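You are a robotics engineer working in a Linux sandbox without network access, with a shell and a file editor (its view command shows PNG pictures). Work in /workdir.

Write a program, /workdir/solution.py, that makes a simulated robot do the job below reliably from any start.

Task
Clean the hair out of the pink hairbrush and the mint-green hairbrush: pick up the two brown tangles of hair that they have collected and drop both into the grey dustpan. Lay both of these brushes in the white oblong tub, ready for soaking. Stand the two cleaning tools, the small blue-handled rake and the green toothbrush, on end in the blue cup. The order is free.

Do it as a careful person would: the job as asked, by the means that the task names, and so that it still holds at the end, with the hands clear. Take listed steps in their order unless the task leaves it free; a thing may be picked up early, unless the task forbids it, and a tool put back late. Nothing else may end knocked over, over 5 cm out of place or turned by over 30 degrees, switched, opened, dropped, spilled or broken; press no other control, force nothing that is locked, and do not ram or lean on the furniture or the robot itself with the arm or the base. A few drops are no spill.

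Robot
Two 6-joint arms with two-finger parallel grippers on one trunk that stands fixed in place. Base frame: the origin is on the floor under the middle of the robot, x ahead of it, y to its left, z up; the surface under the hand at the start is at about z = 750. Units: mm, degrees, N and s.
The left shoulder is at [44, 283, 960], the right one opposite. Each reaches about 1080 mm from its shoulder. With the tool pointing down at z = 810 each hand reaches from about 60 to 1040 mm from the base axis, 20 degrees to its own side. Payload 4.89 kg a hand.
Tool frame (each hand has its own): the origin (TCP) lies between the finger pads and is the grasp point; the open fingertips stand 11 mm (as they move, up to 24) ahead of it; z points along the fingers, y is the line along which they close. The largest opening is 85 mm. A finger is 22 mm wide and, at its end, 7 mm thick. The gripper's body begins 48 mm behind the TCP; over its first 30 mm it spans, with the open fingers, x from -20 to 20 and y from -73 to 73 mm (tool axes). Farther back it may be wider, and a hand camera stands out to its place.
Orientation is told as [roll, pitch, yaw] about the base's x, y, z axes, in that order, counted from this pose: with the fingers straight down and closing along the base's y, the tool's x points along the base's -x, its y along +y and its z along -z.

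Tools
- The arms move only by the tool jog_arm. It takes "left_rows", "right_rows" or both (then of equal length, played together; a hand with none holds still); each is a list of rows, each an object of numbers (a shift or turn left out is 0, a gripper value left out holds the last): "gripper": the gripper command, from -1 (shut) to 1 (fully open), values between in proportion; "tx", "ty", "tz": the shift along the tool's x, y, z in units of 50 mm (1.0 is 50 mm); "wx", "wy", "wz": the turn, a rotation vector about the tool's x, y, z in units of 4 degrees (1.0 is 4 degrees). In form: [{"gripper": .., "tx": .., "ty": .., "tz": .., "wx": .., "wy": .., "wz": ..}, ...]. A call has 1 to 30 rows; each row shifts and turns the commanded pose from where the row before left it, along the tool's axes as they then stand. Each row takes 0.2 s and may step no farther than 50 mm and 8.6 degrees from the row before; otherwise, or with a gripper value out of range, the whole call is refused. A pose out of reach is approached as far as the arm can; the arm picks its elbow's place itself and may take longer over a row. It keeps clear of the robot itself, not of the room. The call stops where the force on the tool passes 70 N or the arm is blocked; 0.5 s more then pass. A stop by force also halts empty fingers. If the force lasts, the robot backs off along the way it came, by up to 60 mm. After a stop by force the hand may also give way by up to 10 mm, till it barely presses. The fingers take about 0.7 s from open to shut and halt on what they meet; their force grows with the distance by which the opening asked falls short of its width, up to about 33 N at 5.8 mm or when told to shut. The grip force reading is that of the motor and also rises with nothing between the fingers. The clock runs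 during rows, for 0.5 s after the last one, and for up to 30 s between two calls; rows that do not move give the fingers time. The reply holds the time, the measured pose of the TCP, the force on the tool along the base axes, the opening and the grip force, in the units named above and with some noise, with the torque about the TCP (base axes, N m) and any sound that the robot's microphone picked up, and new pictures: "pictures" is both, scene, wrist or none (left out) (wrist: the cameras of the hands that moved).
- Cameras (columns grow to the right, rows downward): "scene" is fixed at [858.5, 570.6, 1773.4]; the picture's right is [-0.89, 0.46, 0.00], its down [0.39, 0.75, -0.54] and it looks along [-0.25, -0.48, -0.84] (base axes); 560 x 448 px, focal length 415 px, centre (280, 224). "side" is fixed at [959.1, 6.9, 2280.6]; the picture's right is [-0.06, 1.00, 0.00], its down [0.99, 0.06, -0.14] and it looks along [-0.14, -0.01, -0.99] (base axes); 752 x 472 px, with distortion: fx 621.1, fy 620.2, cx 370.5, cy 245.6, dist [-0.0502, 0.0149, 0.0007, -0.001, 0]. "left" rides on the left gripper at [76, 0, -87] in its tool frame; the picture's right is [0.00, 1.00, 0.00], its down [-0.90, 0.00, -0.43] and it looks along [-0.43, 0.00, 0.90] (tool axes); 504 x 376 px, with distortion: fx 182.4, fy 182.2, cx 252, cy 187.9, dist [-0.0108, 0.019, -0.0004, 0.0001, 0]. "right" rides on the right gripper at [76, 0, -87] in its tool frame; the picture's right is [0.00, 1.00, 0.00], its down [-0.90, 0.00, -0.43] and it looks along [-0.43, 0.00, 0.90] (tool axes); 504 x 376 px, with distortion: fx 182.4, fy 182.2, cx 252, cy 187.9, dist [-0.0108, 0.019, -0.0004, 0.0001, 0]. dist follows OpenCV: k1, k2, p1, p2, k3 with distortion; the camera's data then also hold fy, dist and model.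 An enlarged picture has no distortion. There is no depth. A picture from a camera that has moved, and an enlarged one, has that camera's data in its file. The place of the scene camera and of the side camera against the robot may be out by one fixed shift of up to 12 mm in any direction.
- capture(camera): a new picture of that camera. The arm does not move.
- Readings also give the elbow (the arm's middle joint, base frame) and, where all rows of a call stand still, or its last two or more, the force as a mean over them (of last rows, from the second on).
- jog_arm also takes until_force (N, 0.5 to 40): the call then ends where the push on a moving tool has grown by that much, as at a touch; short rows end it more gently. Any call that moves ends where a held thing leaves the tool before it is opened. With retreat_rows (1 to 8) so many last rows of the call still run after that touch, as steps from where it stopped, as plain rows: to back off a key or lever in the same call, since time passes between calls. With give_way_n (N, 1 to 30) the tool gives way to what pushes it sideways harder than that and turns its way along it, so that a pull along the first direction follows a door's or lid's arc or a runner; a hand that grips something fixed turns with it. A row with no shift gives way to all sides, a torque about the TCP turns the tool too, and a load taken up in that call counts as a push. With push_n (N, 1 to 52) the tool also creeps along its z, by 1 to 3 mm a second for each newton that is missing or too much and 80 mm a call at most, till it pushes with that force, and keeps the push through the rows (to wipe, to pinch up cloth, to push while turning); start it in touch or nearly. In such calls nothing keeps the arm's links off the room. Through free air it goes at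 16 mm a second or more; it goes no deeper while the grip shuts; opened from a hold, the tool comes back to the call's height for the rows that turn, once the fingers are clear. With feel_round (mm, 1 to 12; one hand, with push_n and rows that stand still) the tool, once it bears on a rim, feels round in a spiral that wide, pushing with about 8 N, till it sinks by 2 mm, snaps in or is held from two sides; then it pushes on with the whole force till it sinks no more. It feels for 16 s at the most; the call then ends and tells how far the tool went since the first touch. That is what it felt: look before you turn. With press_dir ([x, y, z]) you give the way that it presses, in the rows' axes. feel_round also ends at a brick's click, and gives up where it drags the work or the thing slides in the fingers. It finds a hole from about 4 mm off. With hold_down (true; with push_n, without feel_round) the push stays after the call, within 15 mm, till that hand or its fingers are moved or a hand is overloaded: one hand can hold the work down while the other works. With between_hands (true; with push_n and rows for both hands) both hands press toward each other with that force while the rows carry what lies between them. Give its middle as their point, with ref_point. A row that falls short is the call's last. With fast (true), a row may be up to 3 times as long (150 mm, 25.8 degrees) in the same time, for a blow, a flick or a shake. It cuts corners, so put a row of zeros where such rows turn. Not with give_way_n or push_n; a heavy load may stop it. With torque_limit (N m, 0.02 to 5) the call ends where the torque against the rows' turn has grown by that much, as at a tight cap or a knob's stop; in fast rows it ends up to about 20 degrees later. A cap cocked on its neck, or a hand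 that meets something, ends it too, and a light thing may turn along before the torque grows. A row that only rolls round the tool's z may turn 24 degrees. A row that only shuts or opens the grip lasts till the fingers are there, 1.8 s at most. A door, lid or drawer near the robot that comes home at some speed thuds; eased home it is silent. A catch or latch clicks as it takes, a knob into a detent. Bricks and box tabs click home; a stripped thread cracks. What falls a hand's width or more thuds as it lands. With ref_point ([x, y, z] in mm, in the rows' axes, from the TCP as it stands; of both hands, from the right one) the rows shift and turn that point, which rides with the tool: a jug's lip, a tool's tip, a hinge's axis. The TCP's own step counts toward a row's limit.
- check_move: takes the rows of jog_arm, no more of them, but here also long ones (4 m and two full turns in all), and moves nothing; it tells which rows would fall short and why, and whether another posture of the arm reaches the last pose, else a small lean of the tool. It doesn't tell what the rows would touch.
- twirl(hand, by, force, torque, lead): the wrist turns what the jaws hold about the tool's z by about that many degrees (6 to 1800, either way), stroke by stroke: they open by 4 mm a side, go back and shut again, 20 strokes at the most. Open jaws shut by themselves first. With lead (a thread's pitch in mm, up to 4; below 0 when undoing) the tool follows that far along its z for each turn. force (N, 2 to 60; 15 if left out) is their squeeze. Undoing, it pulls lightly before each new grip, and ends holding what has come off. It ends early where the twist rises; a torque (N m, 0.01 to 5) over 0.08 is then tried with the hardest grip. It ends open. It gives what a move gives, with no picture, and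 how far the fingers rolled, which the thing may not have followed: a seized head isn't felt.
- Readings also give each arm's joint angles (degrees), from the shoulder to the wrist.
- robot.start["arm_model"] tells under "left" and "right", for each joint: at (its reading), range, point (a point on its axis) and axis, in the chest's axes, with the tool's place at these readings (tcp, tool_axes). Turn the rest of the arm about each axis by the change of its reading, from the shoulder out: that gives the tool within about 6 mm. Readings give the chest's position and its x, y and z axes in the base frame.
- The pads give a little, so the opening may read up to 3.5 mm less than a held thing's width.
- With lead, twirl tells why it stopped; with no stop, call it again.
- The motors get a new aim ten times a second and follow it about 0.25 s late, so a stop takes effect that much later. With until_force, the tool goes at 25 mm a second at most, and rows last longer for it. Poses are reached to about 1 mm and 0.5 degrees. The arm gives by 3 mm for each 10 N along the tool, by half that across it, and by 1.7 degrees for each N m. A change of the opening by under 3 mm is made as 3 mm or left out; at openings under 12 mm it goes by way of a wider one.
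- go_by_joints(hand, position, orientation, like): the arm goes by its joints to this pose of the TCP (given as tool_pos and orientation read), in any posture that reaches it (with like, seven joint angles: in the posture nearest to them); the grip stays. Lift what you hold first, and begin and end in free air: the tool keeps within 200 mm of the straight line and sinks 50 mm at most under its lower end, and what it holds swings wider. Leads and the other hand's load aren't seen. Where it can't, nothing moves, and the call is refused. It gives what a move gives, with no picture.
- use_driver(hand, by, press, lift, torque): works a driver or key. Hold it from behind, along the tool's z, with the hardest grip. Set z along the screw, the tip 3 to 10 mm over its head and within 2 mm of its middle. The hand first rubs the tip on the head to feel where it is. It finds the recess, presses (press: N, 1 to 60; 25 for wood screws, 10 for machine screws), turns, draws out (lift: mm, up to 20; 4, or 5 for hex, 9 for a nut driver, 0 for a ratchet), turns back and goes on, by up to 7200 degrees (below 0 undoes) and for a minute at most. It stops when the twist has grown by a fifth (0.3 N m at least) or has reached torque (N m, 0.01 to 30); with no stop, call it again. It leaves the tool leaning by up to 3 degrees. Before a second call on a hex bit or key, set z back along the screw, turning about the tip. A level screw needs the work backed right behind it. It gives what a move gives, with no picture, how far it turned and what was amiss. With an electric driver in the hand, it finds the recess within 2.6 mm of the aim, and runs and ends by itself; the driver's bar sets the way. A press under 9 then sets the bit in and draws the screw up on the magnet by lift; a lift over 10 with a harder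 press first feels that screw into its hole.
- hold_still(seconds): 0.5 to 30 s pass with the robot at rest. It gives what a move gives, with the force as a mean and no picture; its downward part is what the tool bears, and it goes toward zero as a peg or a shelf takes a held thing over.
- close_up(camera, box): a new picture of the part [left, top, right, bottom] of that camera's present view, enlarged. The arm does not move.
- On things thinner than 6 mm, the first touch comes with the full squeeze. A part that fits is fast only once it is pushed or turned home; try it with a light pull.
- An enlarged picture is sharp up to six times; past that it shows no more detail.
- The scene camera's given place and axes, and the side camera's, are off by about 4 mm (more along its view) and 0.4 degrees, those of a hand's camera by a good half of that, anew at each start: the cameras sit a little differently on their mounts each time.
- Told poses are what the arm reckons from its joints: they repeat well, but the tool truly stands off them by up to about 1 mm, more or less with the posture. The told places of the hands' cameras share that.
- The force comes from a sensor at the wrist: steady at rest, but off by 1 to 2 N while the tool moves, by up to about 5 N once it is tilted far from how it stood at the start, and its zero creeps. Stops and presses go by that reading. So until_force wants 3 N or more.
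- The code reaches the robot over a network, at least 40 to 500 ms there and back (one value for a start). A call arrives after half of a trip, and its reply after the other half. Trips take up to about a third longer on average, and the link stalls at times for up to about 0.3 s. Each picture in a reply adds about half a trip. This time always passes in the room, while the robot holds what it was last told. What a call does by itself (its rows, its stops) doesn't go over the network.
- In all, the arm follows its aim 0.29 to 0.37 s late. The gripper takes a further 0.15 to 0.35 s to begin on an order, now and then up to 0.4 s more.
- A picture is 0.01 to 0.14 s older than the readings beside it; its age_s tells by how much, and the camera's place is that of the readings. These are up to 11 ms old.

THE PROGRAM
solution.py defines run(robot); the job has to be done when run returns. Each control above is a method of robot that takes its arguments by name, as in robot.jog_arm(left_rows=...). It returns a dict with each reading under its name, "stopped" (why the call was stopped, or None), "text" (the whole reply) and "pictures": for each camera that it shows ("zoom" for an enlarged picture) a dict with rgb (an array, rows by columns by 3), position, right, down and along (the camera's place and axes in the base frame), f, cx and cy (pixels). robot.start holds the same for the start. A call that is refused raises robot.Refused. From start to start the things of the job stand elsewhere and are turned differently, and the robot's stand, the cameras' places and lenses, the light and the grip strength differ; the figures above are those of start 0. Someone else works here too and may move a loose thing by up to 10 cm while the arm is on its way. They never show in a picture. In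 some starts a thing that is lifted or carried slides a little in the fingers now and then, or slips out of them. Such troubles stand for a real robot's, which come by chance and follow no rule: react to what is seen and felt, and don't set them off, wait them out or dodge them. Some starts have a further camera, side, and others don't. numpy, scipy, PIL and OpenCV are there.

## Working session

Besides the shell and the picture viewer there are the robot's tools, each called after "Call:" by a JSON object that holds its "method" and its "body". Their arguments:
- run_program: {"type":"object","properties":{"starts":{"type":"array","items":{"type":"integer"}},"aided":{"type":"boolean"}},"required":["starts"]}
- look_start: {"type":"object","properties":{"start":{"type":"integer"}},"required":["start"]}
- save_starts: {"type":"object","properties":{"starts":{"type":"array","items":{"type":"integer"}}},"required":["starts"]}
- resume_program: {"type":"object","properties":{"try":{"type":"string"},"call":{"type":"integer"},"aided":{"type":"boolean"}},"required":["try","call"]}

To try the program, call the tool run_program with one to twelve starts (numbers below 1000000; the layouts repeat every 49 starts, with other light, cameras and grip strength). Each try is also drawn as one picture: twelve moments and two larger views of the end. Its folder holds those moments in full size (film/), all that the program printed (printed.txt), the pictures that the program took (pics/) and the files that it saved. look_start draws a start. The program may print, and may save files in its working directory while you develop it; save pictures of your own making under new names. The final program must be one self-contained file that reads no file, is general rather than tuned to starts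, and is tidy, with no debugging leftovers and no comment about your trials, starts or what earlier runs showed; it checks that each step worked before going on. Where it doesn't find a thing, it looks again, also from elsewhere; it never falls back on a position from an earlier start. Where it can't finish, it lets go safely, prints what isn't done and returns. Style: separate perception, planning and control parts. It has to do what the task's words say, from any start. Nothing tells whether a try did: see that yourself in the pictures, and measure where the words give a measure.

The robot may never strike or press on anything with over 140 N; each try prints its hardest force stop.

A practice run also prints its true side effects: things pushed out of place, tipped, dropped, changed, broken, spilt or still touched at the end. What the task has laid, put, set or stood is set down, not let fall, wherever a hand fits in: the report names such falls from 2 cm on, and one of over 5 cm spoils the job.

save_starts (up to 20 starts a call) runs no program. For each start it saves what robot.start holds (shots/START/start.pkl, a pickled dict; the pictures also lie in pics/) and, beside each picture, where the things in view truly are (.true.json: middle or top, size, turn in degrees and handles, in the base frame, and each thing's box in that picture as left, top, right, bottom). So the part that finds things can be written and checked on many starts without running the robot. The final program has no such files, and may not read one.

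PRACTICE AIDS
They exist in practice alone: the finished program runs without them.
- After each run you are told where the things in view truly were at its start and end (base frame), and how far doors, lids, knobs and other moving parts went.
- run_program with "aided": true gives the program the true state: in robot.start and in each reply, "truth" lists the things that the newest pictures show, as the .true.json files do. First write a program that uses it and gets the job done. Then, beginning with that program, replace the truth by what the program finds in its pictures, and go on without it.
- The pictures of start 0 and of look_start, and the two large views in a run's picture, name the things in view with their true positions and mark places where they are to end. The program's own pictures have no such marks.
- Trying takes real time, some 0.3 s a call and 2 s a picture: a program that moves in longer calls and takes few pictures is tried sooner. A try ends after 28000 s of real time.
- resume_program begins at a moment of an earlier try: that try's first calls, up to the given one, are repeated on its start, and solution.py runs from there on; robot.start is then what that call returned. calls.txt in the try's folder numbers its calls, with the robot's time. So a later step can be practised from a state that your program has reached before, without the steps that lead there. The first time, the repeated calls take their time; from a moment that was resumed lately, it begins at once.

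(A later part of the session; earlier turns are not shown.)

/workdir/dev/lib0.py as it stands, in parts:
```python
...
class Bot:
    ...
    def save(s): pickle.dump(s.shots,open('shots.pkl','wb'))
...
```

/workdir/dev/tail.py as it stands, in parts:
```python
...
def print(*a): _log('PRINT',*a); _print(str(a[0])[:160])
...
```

Call:
{"method": "run_program", "body": {"starts": [735,739,741,744,746,751,753,756,760,764,767,777]}}

```text
start 735: the program ran to its end; ended at 386 s after 196 calls; force stops 0; side effects: none; picture: runs/042_start735/film.png
truly, at the start (base frame, mm): round hair tangle middle [908.0, -377.0, 781.0]; dustpan middle [547.0, -15.0, 782.0], turned -3.0 degrees; long hair tangle middle [874.0, -37.0, 794.0]; pink hairbrush middle [820.0, -348.0, 764.0], turned -19.0 degrees; soaking tub top [832.0, 279.0, 753.0], turned -44.0 degrees; mint hairbrush middle [852.0, -15.0, 764.0], turned -33.0 degrees; brush-cleaning rake middle [485.0, 386.0, 757.0], turned 32.0 degrees; plastic cup middle [1047.0, -305.0, 800.0], turned 63.0 degrees; old toothbrush middle [516.0, 304.0, 758.0], turned -171.0 degrees
truly, at the end (base frame, mm): round hair tangle middle [581.0, -92.0, 759.0]; dustpan middle [547.0, -15.0, 782.0], turned -3.0 degrees; long hair tangle middle [581.0, 6.0, 759.0]; pink hairbrush middle [806.0, 256.0, 768.0], turned -44.0 degrees; soaking tub top [832.0, 279.0, 753.0], turned -44.0 degrees; mint hairbrush middle [853.0, 303.0, 768.0], turned -48.0 degrees; brush-cleaning rake middle [1057.0, -304.0, 811.0], turned -171.0 degrees; plastic cup middle [1047.0, -305.0, 800.0], turned 63.0 degrees; old toothbrush middle [1058.0, -323.0, 841.0], turned -24.0 degrees
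truly, parts that move: centre table drawer slides from 0 (shut) to 344 (open) mm: 0 at the start, 0 to 0 on the way, 0 at the end; top right table drawer slides from 0 (shut) to 344 (open) mm: 0 at the start, 0 to 0 on the way, 0 at the end; top left table drawer slides from 0 (shut) to 344 (open) mm: 0 at the start, 0 to 0 on the way, 0 at the end
The job is done.

start 739: the program ran to its end; ended at 401 s after 185 calls; force stops 0; side effects: none; picture: runs/042_start739/film.png
truly, at the start (base frame, mm): round hair tangle middle [663.0, -370.0, 781.0]; dustpan middle [380.0, -12.0, 782.0], turned -90.0 degrees; long hair tangle middle [774.0, 66.0, 794.0]; pink hairbrush middle [696.0, -284.0, 764.0], turned -112.0 degrees; soaking tub top [691.0, 301.0, 753.0], turned -180.0 degrees; mint hairbrush middle [772.0, 35.0, 764.0], turned 97.0 degrees; brush-cleaning rake middle [293.0, 280.0, 757.0], turned 10.0 degrees; plastic cup middle [497.0, -251.0, 800.0], turned 128.0 degrees; old toothbrush middle [302.0, 209.0, 758.0], turned -174.0 degrees; soaking tub middle [691.0, 301.0, 787.0], turned -180.0 degrees
truly, at the end (base frame, mm): round hair tangle middle [430.0, -51.0, 759.0]; dustpan middle [380.0, -12.0, 782.0], turned -90.0 degrees; long hair tangle middle [342.0, -60.0, 759.0]; pink hairbrush middle [692.0, 259.0, 768.0], turned -179.0 degrees; soaking tub top [691.0, 301.0, 753.0], turned -180.0 degrees; mint hairbrush middle [691.0, 338.0, 768.0], turned 3.0 degrees; brush-cleaning rake middle [506.0, -261.0, 812.0], turned 130.0 degrees; plastic cup middle [497.0, -251.0, 800.0], turned 128.0 degrees; old toothbrush middle [502.0, -259.0, 846.0], turned -48.0 degrees; sponge middle [550.0, 750.0, 766.0]
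truly, parts that move: top right table drawer slides from 0 (shut) to 344 (open) mm: 0 at the start, 0 to 0 on the way, 0 at the end; middle right table drawer slides from 0 (shut) to 344 (open) mm: 0 at the start, 0 to 0 on the way, 0 at the end; centre table drawer slides from 0 (shut) to 344 (open) mm: 0 at the start, 0 to 0 on the way, 0 at the end
The job is done.

start 741: the program ran to its end; ended at 413 s after 179 calls; force stops 0; side effects: none; picture: runs/042_start741/film.png
truly, at the start (base frame, mm): round hair tangle middle [777.0, -176.0, 781.0]; dustpan middle [529.0, -1.0, 782.0], turned 82.0 degrees; long hair tangle middle [976.0, 203.0, 794.0]; pink hairbrush middle [848.0, -116.0, 764.0], turned -141.0 degrees; soaking tub top [704.0, 422.0, 753.0], turned -1.0 degrees; mint hairbrush middle [981.0, 235.0, 764.0], turned -87.0 degrees; brush-cleaning rake middle [610.0, 273.0, 757.0], turned 17.0 degrees; plastic cup middle [876.0, -262.0, 800.0], turned -171.0 degrees; old toothbrush middle [472.0, 358.0, 758.0], turned -161.0 degrees; soaking tub middle [704.0, 422.0, 787.0], turned -1.0 degrees
truly, at the end (base frame, mm): round hair tangle middle [579.0, 39.0, 759.0]; dustpan middle [529.0, -1.0, 782.0], turned 82.0 degrees; long hair tangle middle [472.0, 50.0, 759.0]; pink hairbrush middle [707.0, 456.0, 768.0], turned -1.0 degrees; soaking tub top [704.0, 422.0, 753.0], turned -1.0 degrees; mint hairbrush middle [703.0, 385.0, 768.0], turned -4.0 degrees; brush-cleaning rake middle [889.0, -262.0, 812.0], turned -178.0 degrees; plastic cup middle [876.0, -262.0, 800.0], turned -171.0 degrees; old toothbrush middle [885.0, -263.0, 845.0], turned -2.0 degrees
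truly, parts that move: top right table drawer slides from 0 (shut) to 344 (open) mm: 0 at the start, 0 to 0 on the way, 0 at the end; centre table drawer slides from 0 (shut) to 344 (open) mm: 0 at the start, 0 to 0 on the way, 0 at the end
The job is done.

start 744: the program ran to its end; ended at 349 s after 161 calls; force stops 0; side effects: none; picture: runs/042_start744/film.png
truly, at the start (base frame, mm): round hair tangle middle [919.0, -112.0, 781.0]; dustpan middle [580.0, -12.0, 782.0], turned -90.0 degrees; long hair tangle middle [1044.0, 138.0, 794.0]; pink hairbrush middle [840.0, -161.0, 764.0], turned 30.0 degrees; soaking tub top [755.0, 318.0, 753.0], turned -1.0 degrees; mint hairbrush middle [1023.0, 114.0, 764.0], turned 60.0 degrees; brush-cleaning rake middle [521.0, 318.0, 757.0], turned -92.0 degrees; plastic cup middle [824.0, -313.0, 800.0], turned 161.0 degrees; old toothbrush middle [444.0, 267.0, 758.0], turned -90.0 degrees; soaking tub middle [755.0, 318.0, 787.0], turned -1.0 degrees
truly, at the end (base frame, mm): round hair tangle middle [534.0, -54.0, 759.0]; dustpan middle [580.0, -12.0, 782.0], turned -90.0 degrees; long hair tangle middle [628.0, -49.0, 759.0]; pink hairbrush middle [757.0, 283.0, 768.0], turned -176.0 degrees; soaking tub top [755.0, 318.0, 753.0], turned -1.0 degrees; mint hairbrush middle [755.0, 356.0, 768.0], turned 0.0 degrees; brush-cleaning rake middle [834.0, -320.0, 812.0], turned 142.0 degrees; plastic cup middle [824.0, -313.0, 800.0], turned 161.0 degrees; old toothbrush middle [843.0, -305.0, 841.0], turned -9.0 degrees
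truly, parts that move: top right table drawer slides from 0 (shut) to 344 (open) mm: 0 at the start, 0 to 0 on the way, 0 at the end
The job is done.

start 746: the program ran to its end; ended at 343 s after 151 calls; force stops 0; side effects: none; picture: runs/042_start746/film.png
truly, at the start (base frame, mm): round hair tangle middle [959.0, -140.0, 781.0]; dustpan middle [419.0, -228.0, 782.0], turned 71.0 degrees; long hair tangle middle [822.0, -42.0, 794.0]; pink hairbrush middle [868.0, -157.0, 764.0], turned 10.0 degrees; soaking tub top [693.0, 170.0, 753.0], turned -66.0 degrees; mint hairbrush middle [792.0, -37.0, 764.0], turned 1.0 degrees; brush-cleaning rake middle [453.0, 350.0, 757.0], turned -140.0 degrees; plastic cup middle [787.0, -332.0, 800.0], turned -149.0 degrees; old toothbrush middle [330.0, 145.0, 758.0], turned 0.0 degrees; soaking tub middle [693.0, 170.0, 787.0], turned -66.0 degrees
truly, at the end (base frame, mm): round hair tangle middle [474.0, -214.0, 759.0]; dustpan middle [419.0, -228.0, 782.0], turned 71.0 degrees; long hair tangle middle [393.0, -171.0, 759.0]; pink hairbrush middle [654.0, 153.0, 768.0], turned 117.0 degrees; soaking tub top [693.0, 170.0, 753.0], turned -66.0 degrees; mint hairbrush middle [728.0, 185.0, 768.0], turned -67.0 degrees; brush-cleaning rake middle [796.0, -341.0, 812.0], turned 137.0 degrees; plastic cup middle [787.0, -332.0, 800.0], turned -149.0 degrees; old toothbrush middle [806.0, -326.0, 841.0], turned -7.0 degrees
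The job is done.

start 751: the program ran to its end; ended at 357 s after 174 calls; force stops 0; side effects: none; picture: runs/042_start751/film.png
truly, at the start (base frame, mm): round hair tangle middle [863.0, -266.0, 781.0]; dustpan middle [500.0, -218.0, 782.0], turned -88.0 degrees; long hair tangle middle [825.0, -98.0, 794.0]; pink hairbrush middle [771.0, -269.0, 764.0], turned 1.0 degrees; soaking tub top [582.0, 121.0, 753.0], turned 74.0 degrees; mint hairbrush middle [810.0, -70.0, 764.0], turned -53.0 degrees; brush-cleaning rake middle [369.0, 322.0, 757.0], turned -70.0 degrees; plastic cup middle [986.0, -360.0, 800.0], turned 87.0 degrees; old toothbrush middle [341.0, 113.0, 758.0], turned 69.0 degrees; soaking tub middle [582.0, 121.0, 787.0], turned 74.0 degrees
truly, at the end (base frame, mm): round hair tangle middle [428.0, -262.0, 759.0]; dustpan middle [500.0, -218.0, 782.0], turned -88.0 degrees; long hair tangle middle [523.0, -272.0, 759.0]; pink hairbrush middle [549.0, 132.0, 768.0], turned 72.0 degrees; soaking tub top [582.0, 121.0, 753.0], turned 74.0 degrees; mint hairbrush middle [618.0, 114.0, 768.0], turned 72.0 degrees; brush-cleaning rake middle [996.0, -361.0, 811.0], turned -178.0 degrees; plastic cup middle [986.0, -360.0, 800.0], turned 87.0 degrees; old toothbrush middle [994.0, -359.0, 844.0], turned -6.0 degrees
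truly, parts that move: centre table drawer slides from 0 (shut) to 344 (open) mm: 0 at the start, 0 to 0 on the way, 0 at the end; top right table drawer slides from 0 (shut) to 344 (open) mm: 0 at the start, 0 to 0 on the way, 0 at the end; middle right table drawer slides from 0 (shut) to 344 (open) mm: 0 at the start, 0 to 0 on the way, 0 at the end; top left table drawer slides from 0 (shut) to 344 (open) mm: 0 at the start, 0 to 0 on the way, 0 at the end
hair tangle: there is no way to pinch it
The job is done.

start 753: the program ran to its end; ended at 387 s after 190 calls; force stops 0; side effects: none; picture: runs/042_start753/film.png
truly, at the start (base frame, mm): round hair tangle middle [793.0, -269.0, 781.0]; dustpan middle [614.0, -253.0, 782.0], turned 92.0 degrees; long hair tangle middle [838.0, 66.0, 794.0]; pink hairbrush middle [859.0, -334.0, 764.0], turned 135.0 degrees; soaking tub top [937.0, 230.0, 753.0], turned -177.0 degrees; mint hairbrush middle [868.0, 55.0, 764.0], turned 170.0 degrees; brush-cleaning rake middle [596.0, 334.0, 757.0], turned -44.0 degrees; plastic cup middle [1118.0, -319.0, 800.0], turned 80.0 degrees; old toothbrush middle [500.0, 156.0, 758.0], turned -89.0 degrees
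truly, at the end (base frame, mm): round hair tangle middle [658.0, -219.0, 761.0]; dustpan middle [614.0, -253.0, 782.0], turned 92.0 degrees; long hair tangle middle [562.0, -211.0, 759.0]; pink hairbrush middle [943.0, 266.0, 768.0], turned 2.0 degrees; soaking tub top [937.0, 230.0, 753.0], turned -177.0 degrees; mint hairbrush middle [938.0, 192.0, 768.0], turned -175.0 degrees; brush-cleaning rake middle [1128.0, -319.0, 811.0], turned -178.0 degrees; plastic cup middle [1118.0, -319.0, 800.0], turned 80.0 degrees; old toothbrush middle [1126.0, -324.0, 844.0], turned -4.0 degrees
truly, parts that move: top right table drawer slides from 0 (shut) to 344 (open) mm: 0 at the start, 0 to 0 on the way, 0 at the end; centre table drawer slides from 0 (shut) to 344 (open) mm: 0 at the start, 0 to 0 on the way, 0 at the end
The job is done.

start 756: the program ran to its end; ended at 408 s after 179 calls; force stops 0; side effects: none; picture: runs/042_start756/film.png
truly, at the start (base frame, mm): round hair tangle middle [683.0, -275.0, 781.0]; dustpan middle [418.0, -238.0, 782.0], turned 98.0 degrees; long hair tangle middle [665.0, 145.0, 794.0]; pink hairbrush middle [677.0, -367.0, 764.0], turned 85.0 degrees; soaking tub top [742.0, 264.0, 753.0], turned -1.0 degrees; mint hairbrush middle [696.0, 138.0, 764.0], turned 178.0 degrees; brush-cleaning rake middle [526.0, 264.0, 757.0], turned 139.0 degrees; plastic cup middle [906.0, -218.0, 800.0], turned -7.0 degrees; old toothbrush middle [335.0, 267.0, 758.0], turned 0.0 degrees; soaking tub middle [742.0, 264.0, 787.0], turned -1.0 degrees; lilac hairbrush middle [656.0, 610.0, 764.0], turned 3.0 degrees
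truly, at the end (base frame, mm): round hair tangle middle [366.0, -203.0, 761.0]; dustpan middle [418.0, -238.0, 782.0], turned 98.0 degrees; long hair tangle middle [445.0, -189.0, 759.0]; pink hairbrush middle [741.0, 306.0, 768.0], turned -1.0 degrees; soaking tub top [742.0, 264.0, 753.0], turned -1.0 degrees; mint hairbrush middle [741.0, 227.0, 768.0], turned -4.0 degrees; brush-cleaning rake middle [916.0, -217.0, 811.0], turned -168.0 degrees; plastic cup middle [906.0, -218.0, 800.0], turned -7.0 degrees; old toothbrush middle [915.0, -220.0, 844.0], turned 5.0 degrees
truly, parts that move: centre table drawer slides from 0 (shut) to 344 (open) mm: 0 at the start, 0 to 0 on the way, 0 at the end; top right table drawer slides from 0 (shut) to 344 (open) mm: 0 at the start, 0 to 0 on the way, 0 at the end; middle right table drawer slides from 0 (shut) to 344 (open) mm: 0 at the start, 0 to 0 on the way, 0 at the end
The job is done.

start 760: the program ran to its end; ended at 392 s after 174 calls; force stops 0; side effects: none; picture: runs/042_start760/film.png
truly, at the start (base frame, mm): round hair tangle middle [948.0, -227.0, 781.0]; dustpan middle [580.0, -12.0, 782.0], turned -90.0 degrees; long hair tangle middle [978.0, 88.0, 794.0]; pink hairbrush middle [987.0, -311.0, 764.0], turned 114.0 degrees; soaking tub top [771.0, 337.0, 753.0], turned -48.0 degrees; mint hairbrush middle [952.0, 106.0, 764.0], turned -23.0 degrees; brush-cleaning rake middle [558.0, 356.0, 757.0], turned 98.0 degrees; plastic cup middle [722.0, -235.0, 800.0], turned 93.0 degrees; old toothbrush middle [434.0, 203.0, 758.0], turned 82.0 degrees; soaking tub middle [771.0, 337.0, 787.0], turned -48.0 degrees
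truly, at the end (base frame, mm): round hair tangle middle [541.0, -54.0, 762.0]; dustpan middle [580.0, -12.0, 782.0], turned -90.0 degrees; long hair tangle middle [628.0, -53.0, 759.0]; pink hairbrush middle [796.0, 364.0, 768.0], turned -47.0 degrees; soaking tub top [771.0, 337.0, 753.0], turned -48.0 degrees; mint hairbrush middle [745.0, 316.0, 768.0], turned -47.0 degrees; brush-cleaning rake middle [731.0, -244.0, 812.0], turned 139.0 degrees; plastic cup middle [722.0, -235.0, 800.0], turned 93.0 degrees; old toothbrush middle [730.0, -241.0, 846.0], turned -41.0 degrees
truly, parts that move: top right table drawer slides from 0 (shut) to 344 (open) mm: 0 at the start, 0 to 0 on the way, 0 at the end; centre table drawer slides from 0 (shut) to 344 (open) mm: 0 at the start, 0 to 0 on the way, 0 at the end; middle right table drawer slides from 0 (shut) to 344 (open) mm: 0 at the start, 0 to 0 on the way, 0 at the end
The job is done.

start 764: the program ran to its end; ended at 395 s after 186 calls; force stops 0; side effects: none; picture: runs/042_start764/film.png
truly, at the start (base frame, mm): round hair tangle middle [746.0, -191.0, 781.0]; dustpan middle [447.0, -280.0, 782.0], turned -179.0 degrees; long hair tangle middle [962.0, -39.0, 794.0]; pink hairbrush middle [838.0, -181.0, 764.0], turned -175.0 degrees; soaking tub top [763.0, 313.0, 753.0], turned -64.0 degrees; mint hairbrush middle [932.0, -47.0, 764.0], turned 26.0 degrees; brush-cleaning rake middle [373.0, 338.0, 757.0], turned 95.0 degrees; plastic cup middle [715.0, -420.0, 800.0], turned 134.0 degrees; old toothbrush middle [568.0, -4.0, 758.0], turned 69.0 degrees; soaking tub middle [763.0, 313.0, 787.0], turned -64.0 degrees
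truly, at the end (base frame, mm): round hair tangle middle [420.0, -330.0, 760.0]; dustpan middle [447.0, -280.0, 782.0], turned -179.0 degrees; long hair tangle middle [406.0, -234.0, 759.0]; pink hairbrush middle [733.0, 297.0, 768.0], turned 116.0 degrees; soaking tub top [763.0, 313.0, 753.0], turned -64.0 degrees; mint hairbrush middle [797.0, 325.0, 768.0], turned -65.0 degrees; brush-cleaning rake middle [725.0, -422.0, 811.0], turned 177.0 degrees; plastic cup middle [715.0, -420.0, 800.0], turned 134.0 degrees; old toothbrush middle [722.0, -440.0, 841.0], turned -39.0 degrees
hair tangle: the fingers met more than hair
The job is done.

start 767: the program ran to its end; ended at 373 s after 188 calls; force stops 0; side effects: none; picture: runs/042_start767/film.png
truly, at the start (base frame, mm): round hair tangle middle [972.0, -124.0, 781.0]; dustpan middle [533.0, -167.0, 782.0], turned 88.0 degrees; long hair tangle middle [863.0, -18.0, 794.0]; pink hairbrush middle [879.0, -118.0, 764.0], turned -5.0 degrees; soaking tub top [917.0, 167.0, 753.0], turned 166.0 degrees; mint hairbrush middle [894.0, -21.0, 764.0], turned -174.0 degrees; brush-cleaning rake middle [663.0, 327.0, 757.0], turned 44.0 degrees; plastic cup middle [883.0, -219.0, 800.0], turned 51.0 degrees; old toothbrush middle [472.0, 307.0, 758.0], turned 158.0 degrees
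truly, at the end (base frame, mm): round hair tangle middle [607.0, -126.0, 759.0]; dustpan middle [533.0, -167.0, 782.0], turned 88.0 degrees; long hair tangle middle [517.0, -119.0, 759.0]; pink hairbrush middle [913.0, 134.0, 768.0], turned -13.0 degrees; soaking tub top [917.0, 167.0, 753.0], turned 166.0 degrees; mint hairbrush middle [927.0, 201.0, 768.0], turned -12.0 degrees; brush-cleaning rake middle [891.0, -224.0, 811.0], turned 151.0 degrees; plastic cup middle [883.0, -219.0, 800.0], turned 51.0 degrees; old toothbrush middle [890.0, -223.0, 844.0], turned -32.0 degrees
truly, parts that move: top right table drawer slides from 0 (shut) to 344 (open) mm: 0 at the start, 0 to 0 on the way, 0 at the end; centre table drawer slides from 0 (shut) to 344 (open) mm: 0 at the start, 0 to 0 on the way, 0 at the end
The job is done.

start 777: the program ran to its end; ended at 371 s after 171 calls; force stops 0; side effects: none; picture: runs/042_start777/film.png
truly, at the start (base frame, mm): round hair tangle middle [857.0, -242.0, 781.0]; dustpan middle [409.0, -298.0, 782.0], turned 81.0 degrees; long hair tangle middle [681.0, -89.0, 794.0]; pink hairbrush middle [892.0, -156.0, 764.0], turned -113.0 degrees; soaking tub top [744.0, 221.0, 753.0], turned 21.0 degrees; mint hairbrush middle [681.0, -58.0, 764.0], turned -78.0 degrees; brush-cleaning rake middle [496.0, 209.0, 757.0], turned 97.0 degrees; plastic cup middle [650.0, -293.0, 800.0], turned -168.0 degrees; old toothbrush middle [395.0, 83.0, 758.0], turned 0.0 degrees; soaking tub middle [744.0, 221.0, 787.0], turned 21.0 degrees
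truly, at the end (base frame, mm): round hair tangle middle [373.0, -243.0, 759.0]; dustpan middle [409.0, -298.0, 782.0], turned 81.0 degrees; long hair tangle middle [465.0, -265.0, 759.0]; pink hairbrush middle [759.0, 185.0, 768.0], turned 19.0 degrees; soaking tub top [744.0, 221.0, 753.0], turned 21.0 degrees; mint hairbrush middle [732.0, 254.0, 768.0], turned 24.0 degrees; brush-cleaning rake middle [660.0, -302.0, 812.0], turned 140.0 degrees; plastic cup middle [650.0, -293.0, 800.0], turned -168.0 degrees; old toothbrush middle [655.0, -301.0, 846.0], turned -45.0 degrees; sponge middle [550.0, 650.0, 766.0]
truly, parts that move: centre table drawer slides from 0 (shut) to 344 (open) mm: 0 at the start, 0 to 0 on the way, 0 at the end; top right table drawer slides from 0 (shut) to 344 (open) mm: 0 at the start, 0 to 0 on the way, 0 at the end; middle right table drawer slides from 0 (shut) to 344 (open) mm: 0 at the start, 0 to 0 on the way, 0 at the end; spray bottle trigger turns from 0 (shut) to 20 (open) degrees: -0 at the start, -0 to -0 on the way, -0 at the end
The job is done.
```

```bash
cd /workdir && cmp solution.py runs/042_start777/solution.py && echo same
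cat > /tmp/chk42.py <<'E'
import numpy as np
D={735:((547,-15,-3),(581,-92),(581,6),(832,279,-44),(806,256),(853,303),(1047,-305),(1057,-304),(1058,-323)),
739:((380,-12,-90),(430,-51),(342,-60),(691,301,-180),(692,259),(691,338),(497,-251),(506,-261),(502,-259)),
741:((529,-1,82),(579,39),(472,50),(704,422,-1),(707,456),(703,385),(876,-262),(889,-262),(885,-263)),
744:((580,-12,-90),(534,-54),(628,-49),(755,318,-1),(757,283),(755,356),(824,-313),(834,-320),(843,-305)),
746:((419,-228,71),(474,-214),(393,-171),(693,170,-66),(654,153),(728,185),(787,-332),(796,-341),(806,-326)),
751:((500,-218,-88),(428,-262),(523,-272),(582,121,74),(549,132),(618,114),(986,-360),(996,-361),(994,-359)),
753:((614,-253,92),(658,-219),(562,-211),(937,230,-177),(943,266),(938,192),(1118,-319),(1128,-319),(1126,-324)),
756:((418,-238,98),(366,-203),(445,-189),(742,264,-1),(741,306),(741,227),(906,-218),(916,-217),(915,-220)),
760:((580,-12,-90),(541,-54),(628,-53),(771,337,-48),(796,364),(745,316),(722,-235),(731,-244),(730,-241)),
764:((447,-280,-179),(420,-330),(406,-234),(763,313,-64),(733,297),(797,325),(715,-420),(725,-422),(722,-440)),
767:((533,-167,88),(607,-126),(517,-119),(917,167,166),(913,134),(927,201),(883,-219),(891,-224),(890,-223)),
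777:((409,-298,81),(373,-243),(465,-265),(744,221,21),(759,185),(732,254),(650,-293),(660,-302),(655,-301))}
def loc(f,p):
    a=np.radians(f[2]);d=np.subtract(p,f[:2]);return (int(round(d[0]*np.cos(a)+d[1]*np.sin(a))),int(round(-d[0]*np.sin(a)+d[1]*np.cos(a))))
for s,(pan,r,l,tub,p,m,c,ra,tb) in D.items():
    print(s,'pan',loc(pan,r),loc(pan,l),'tub',loc(tub,p),loc(tub,m),'cup',round(np.hypot(*np.subtract(ra,c))),round(np.hypot(*np.subtract(tb,c))))
from PIL import Image
ims=[Image.open(f'runs/042_start{s}/film.png').crop((70,600,570,1000)) for s in D]
W=Image.new('RGB',(2000,1200))
for i,im in enumerate(ims): W.paste(im,(500*(i%4),400*(i//4)))
W.save('viz/ends42.png')
W=Image.new('RGB',(1280,1200))
for i,s in enumerate((751,764)): W.paste(Image.open(f'runs/042_start{s}/film.png').crop((0,0,1280,600)),(0,600*i))
W.save('viz/trouble42.png')
E
python3 /tmp/chk42.py; grep -n -B8 -A3 "met more than hair" solution.py
```

```text
same
735 pan (38, -75) (33, 23) tub (-3, -35) (-2, 32) cup 10 21
739 pan (39, 50) (48, -38) tub (-1, 42) (0, -37) cup 13 9
741 pan (47, -44) (43, 64) tub (2, 34) (0, -37) cup 13 9
744 pan (42, -46) (37, 48) tub (3, -35) (-1, 38) cup 12 21
746 pan (31, -47) (45, 43) tub (0, -43) (1, 38) cup 13 20
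751 pan (41, -73) (55, 21) tub (1, 35) (3, -37) cup 10 8
753 pan (32, -45) (44, 51) tub (-8, -36) (1, 38) cup 10 9
756 pan (42, 47) (45, -34) tub (-2, 42) (0, -37) cup 10 9
760 pan (42, -39) (41, 48) tub (-3, 37) (-2, -33) cup 13 10
764 pan (28, 50) (40, -47) tub (1, -34) (4, 36) cup 10 21
767 pan (44, -73) (47, 18) tub (-4, 33) (-1, -35) cup 9 8
777 pan (49, 44) (41, -50) tub (1, -39) (1, 35) cup 13 9
1831-
1832-        way = self.home_in(plan, update, lambda view: hair_at(view, tangle.point, 8))
1833-        if way is None:
1834-            return False
1835-        bare = self.hands.weight(way.hand)
1836-        self.feel(way.hand, way.touch, 8)
1837-        if self.hands.set_opening(way.hand, 0) > 6:
1838-            self.let_go(way)
1839:            raise Setback("the fingers met more than hair")
1840-        self.load = Load(TANGLE, None, way)
1841-        self.scene.tangles = [each for each in self.scene.tangles if each is not tangle]
1842-        self.withdraw()
```

View /workdir/viz/ends42.png

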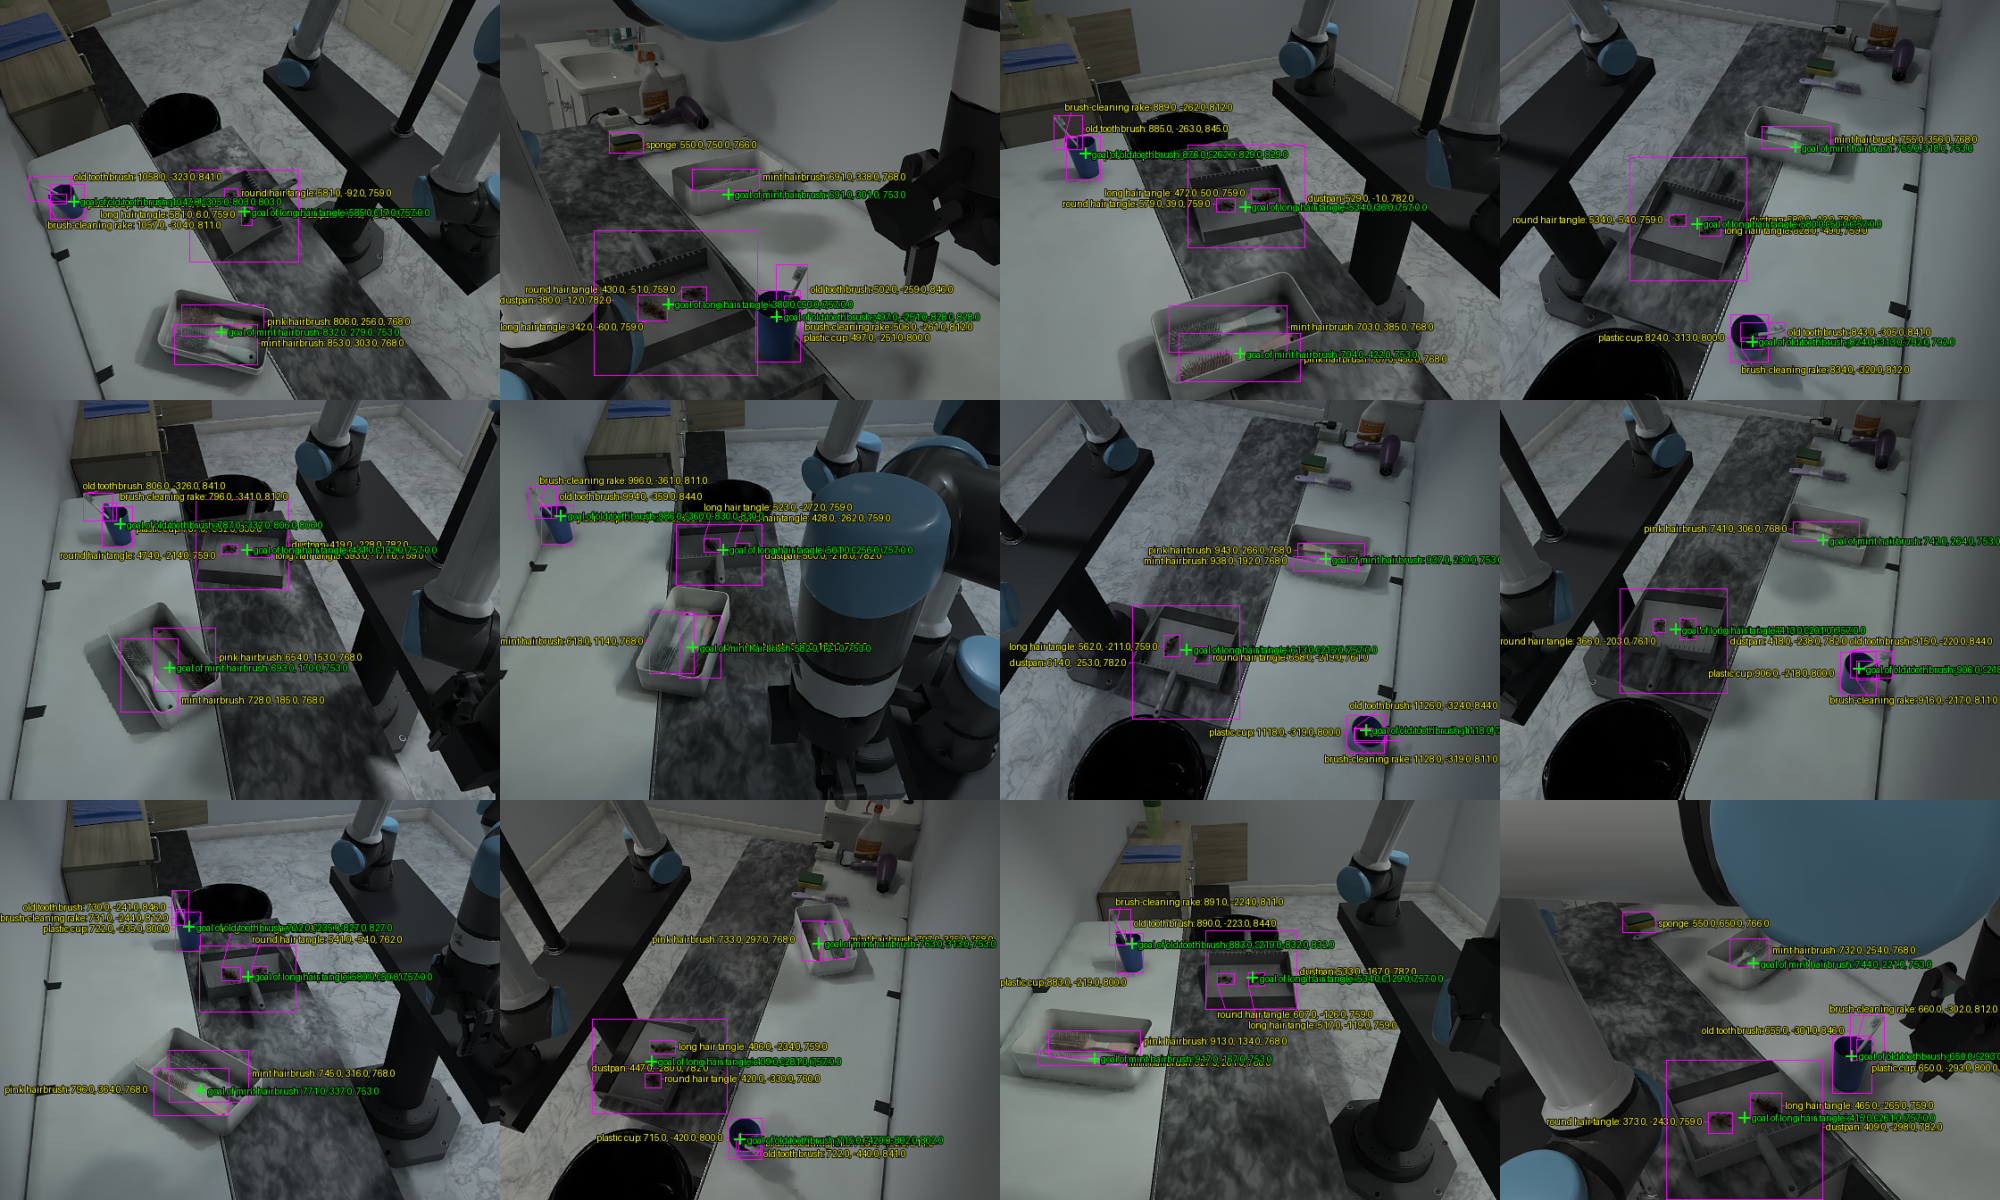

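View /workdir/viz/trouble42.png

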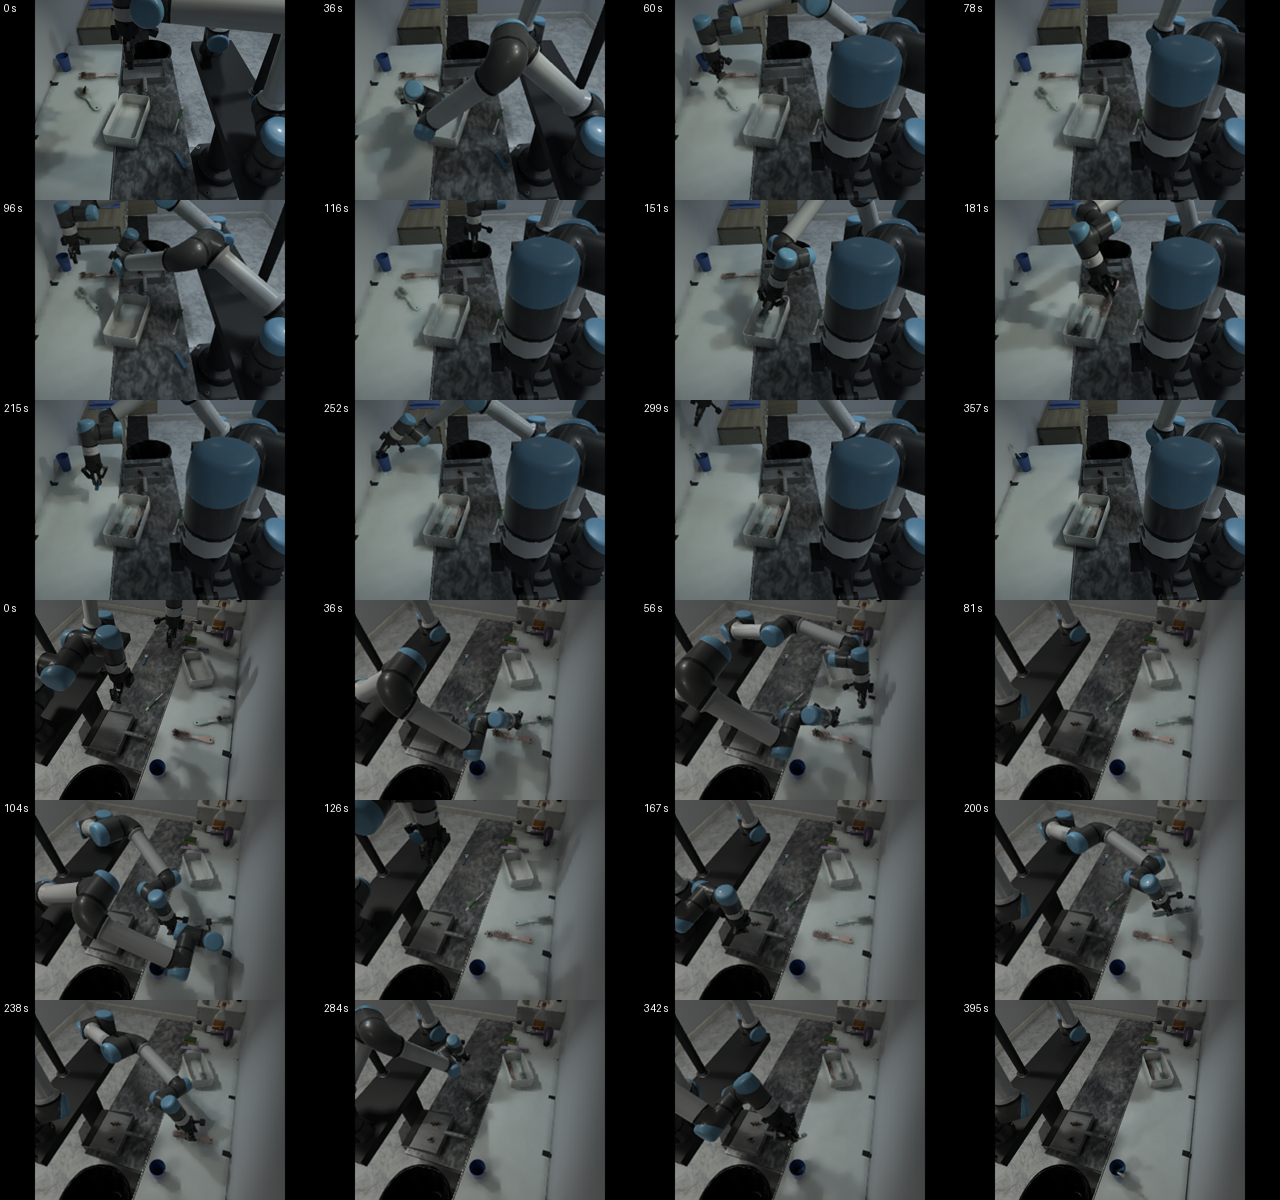

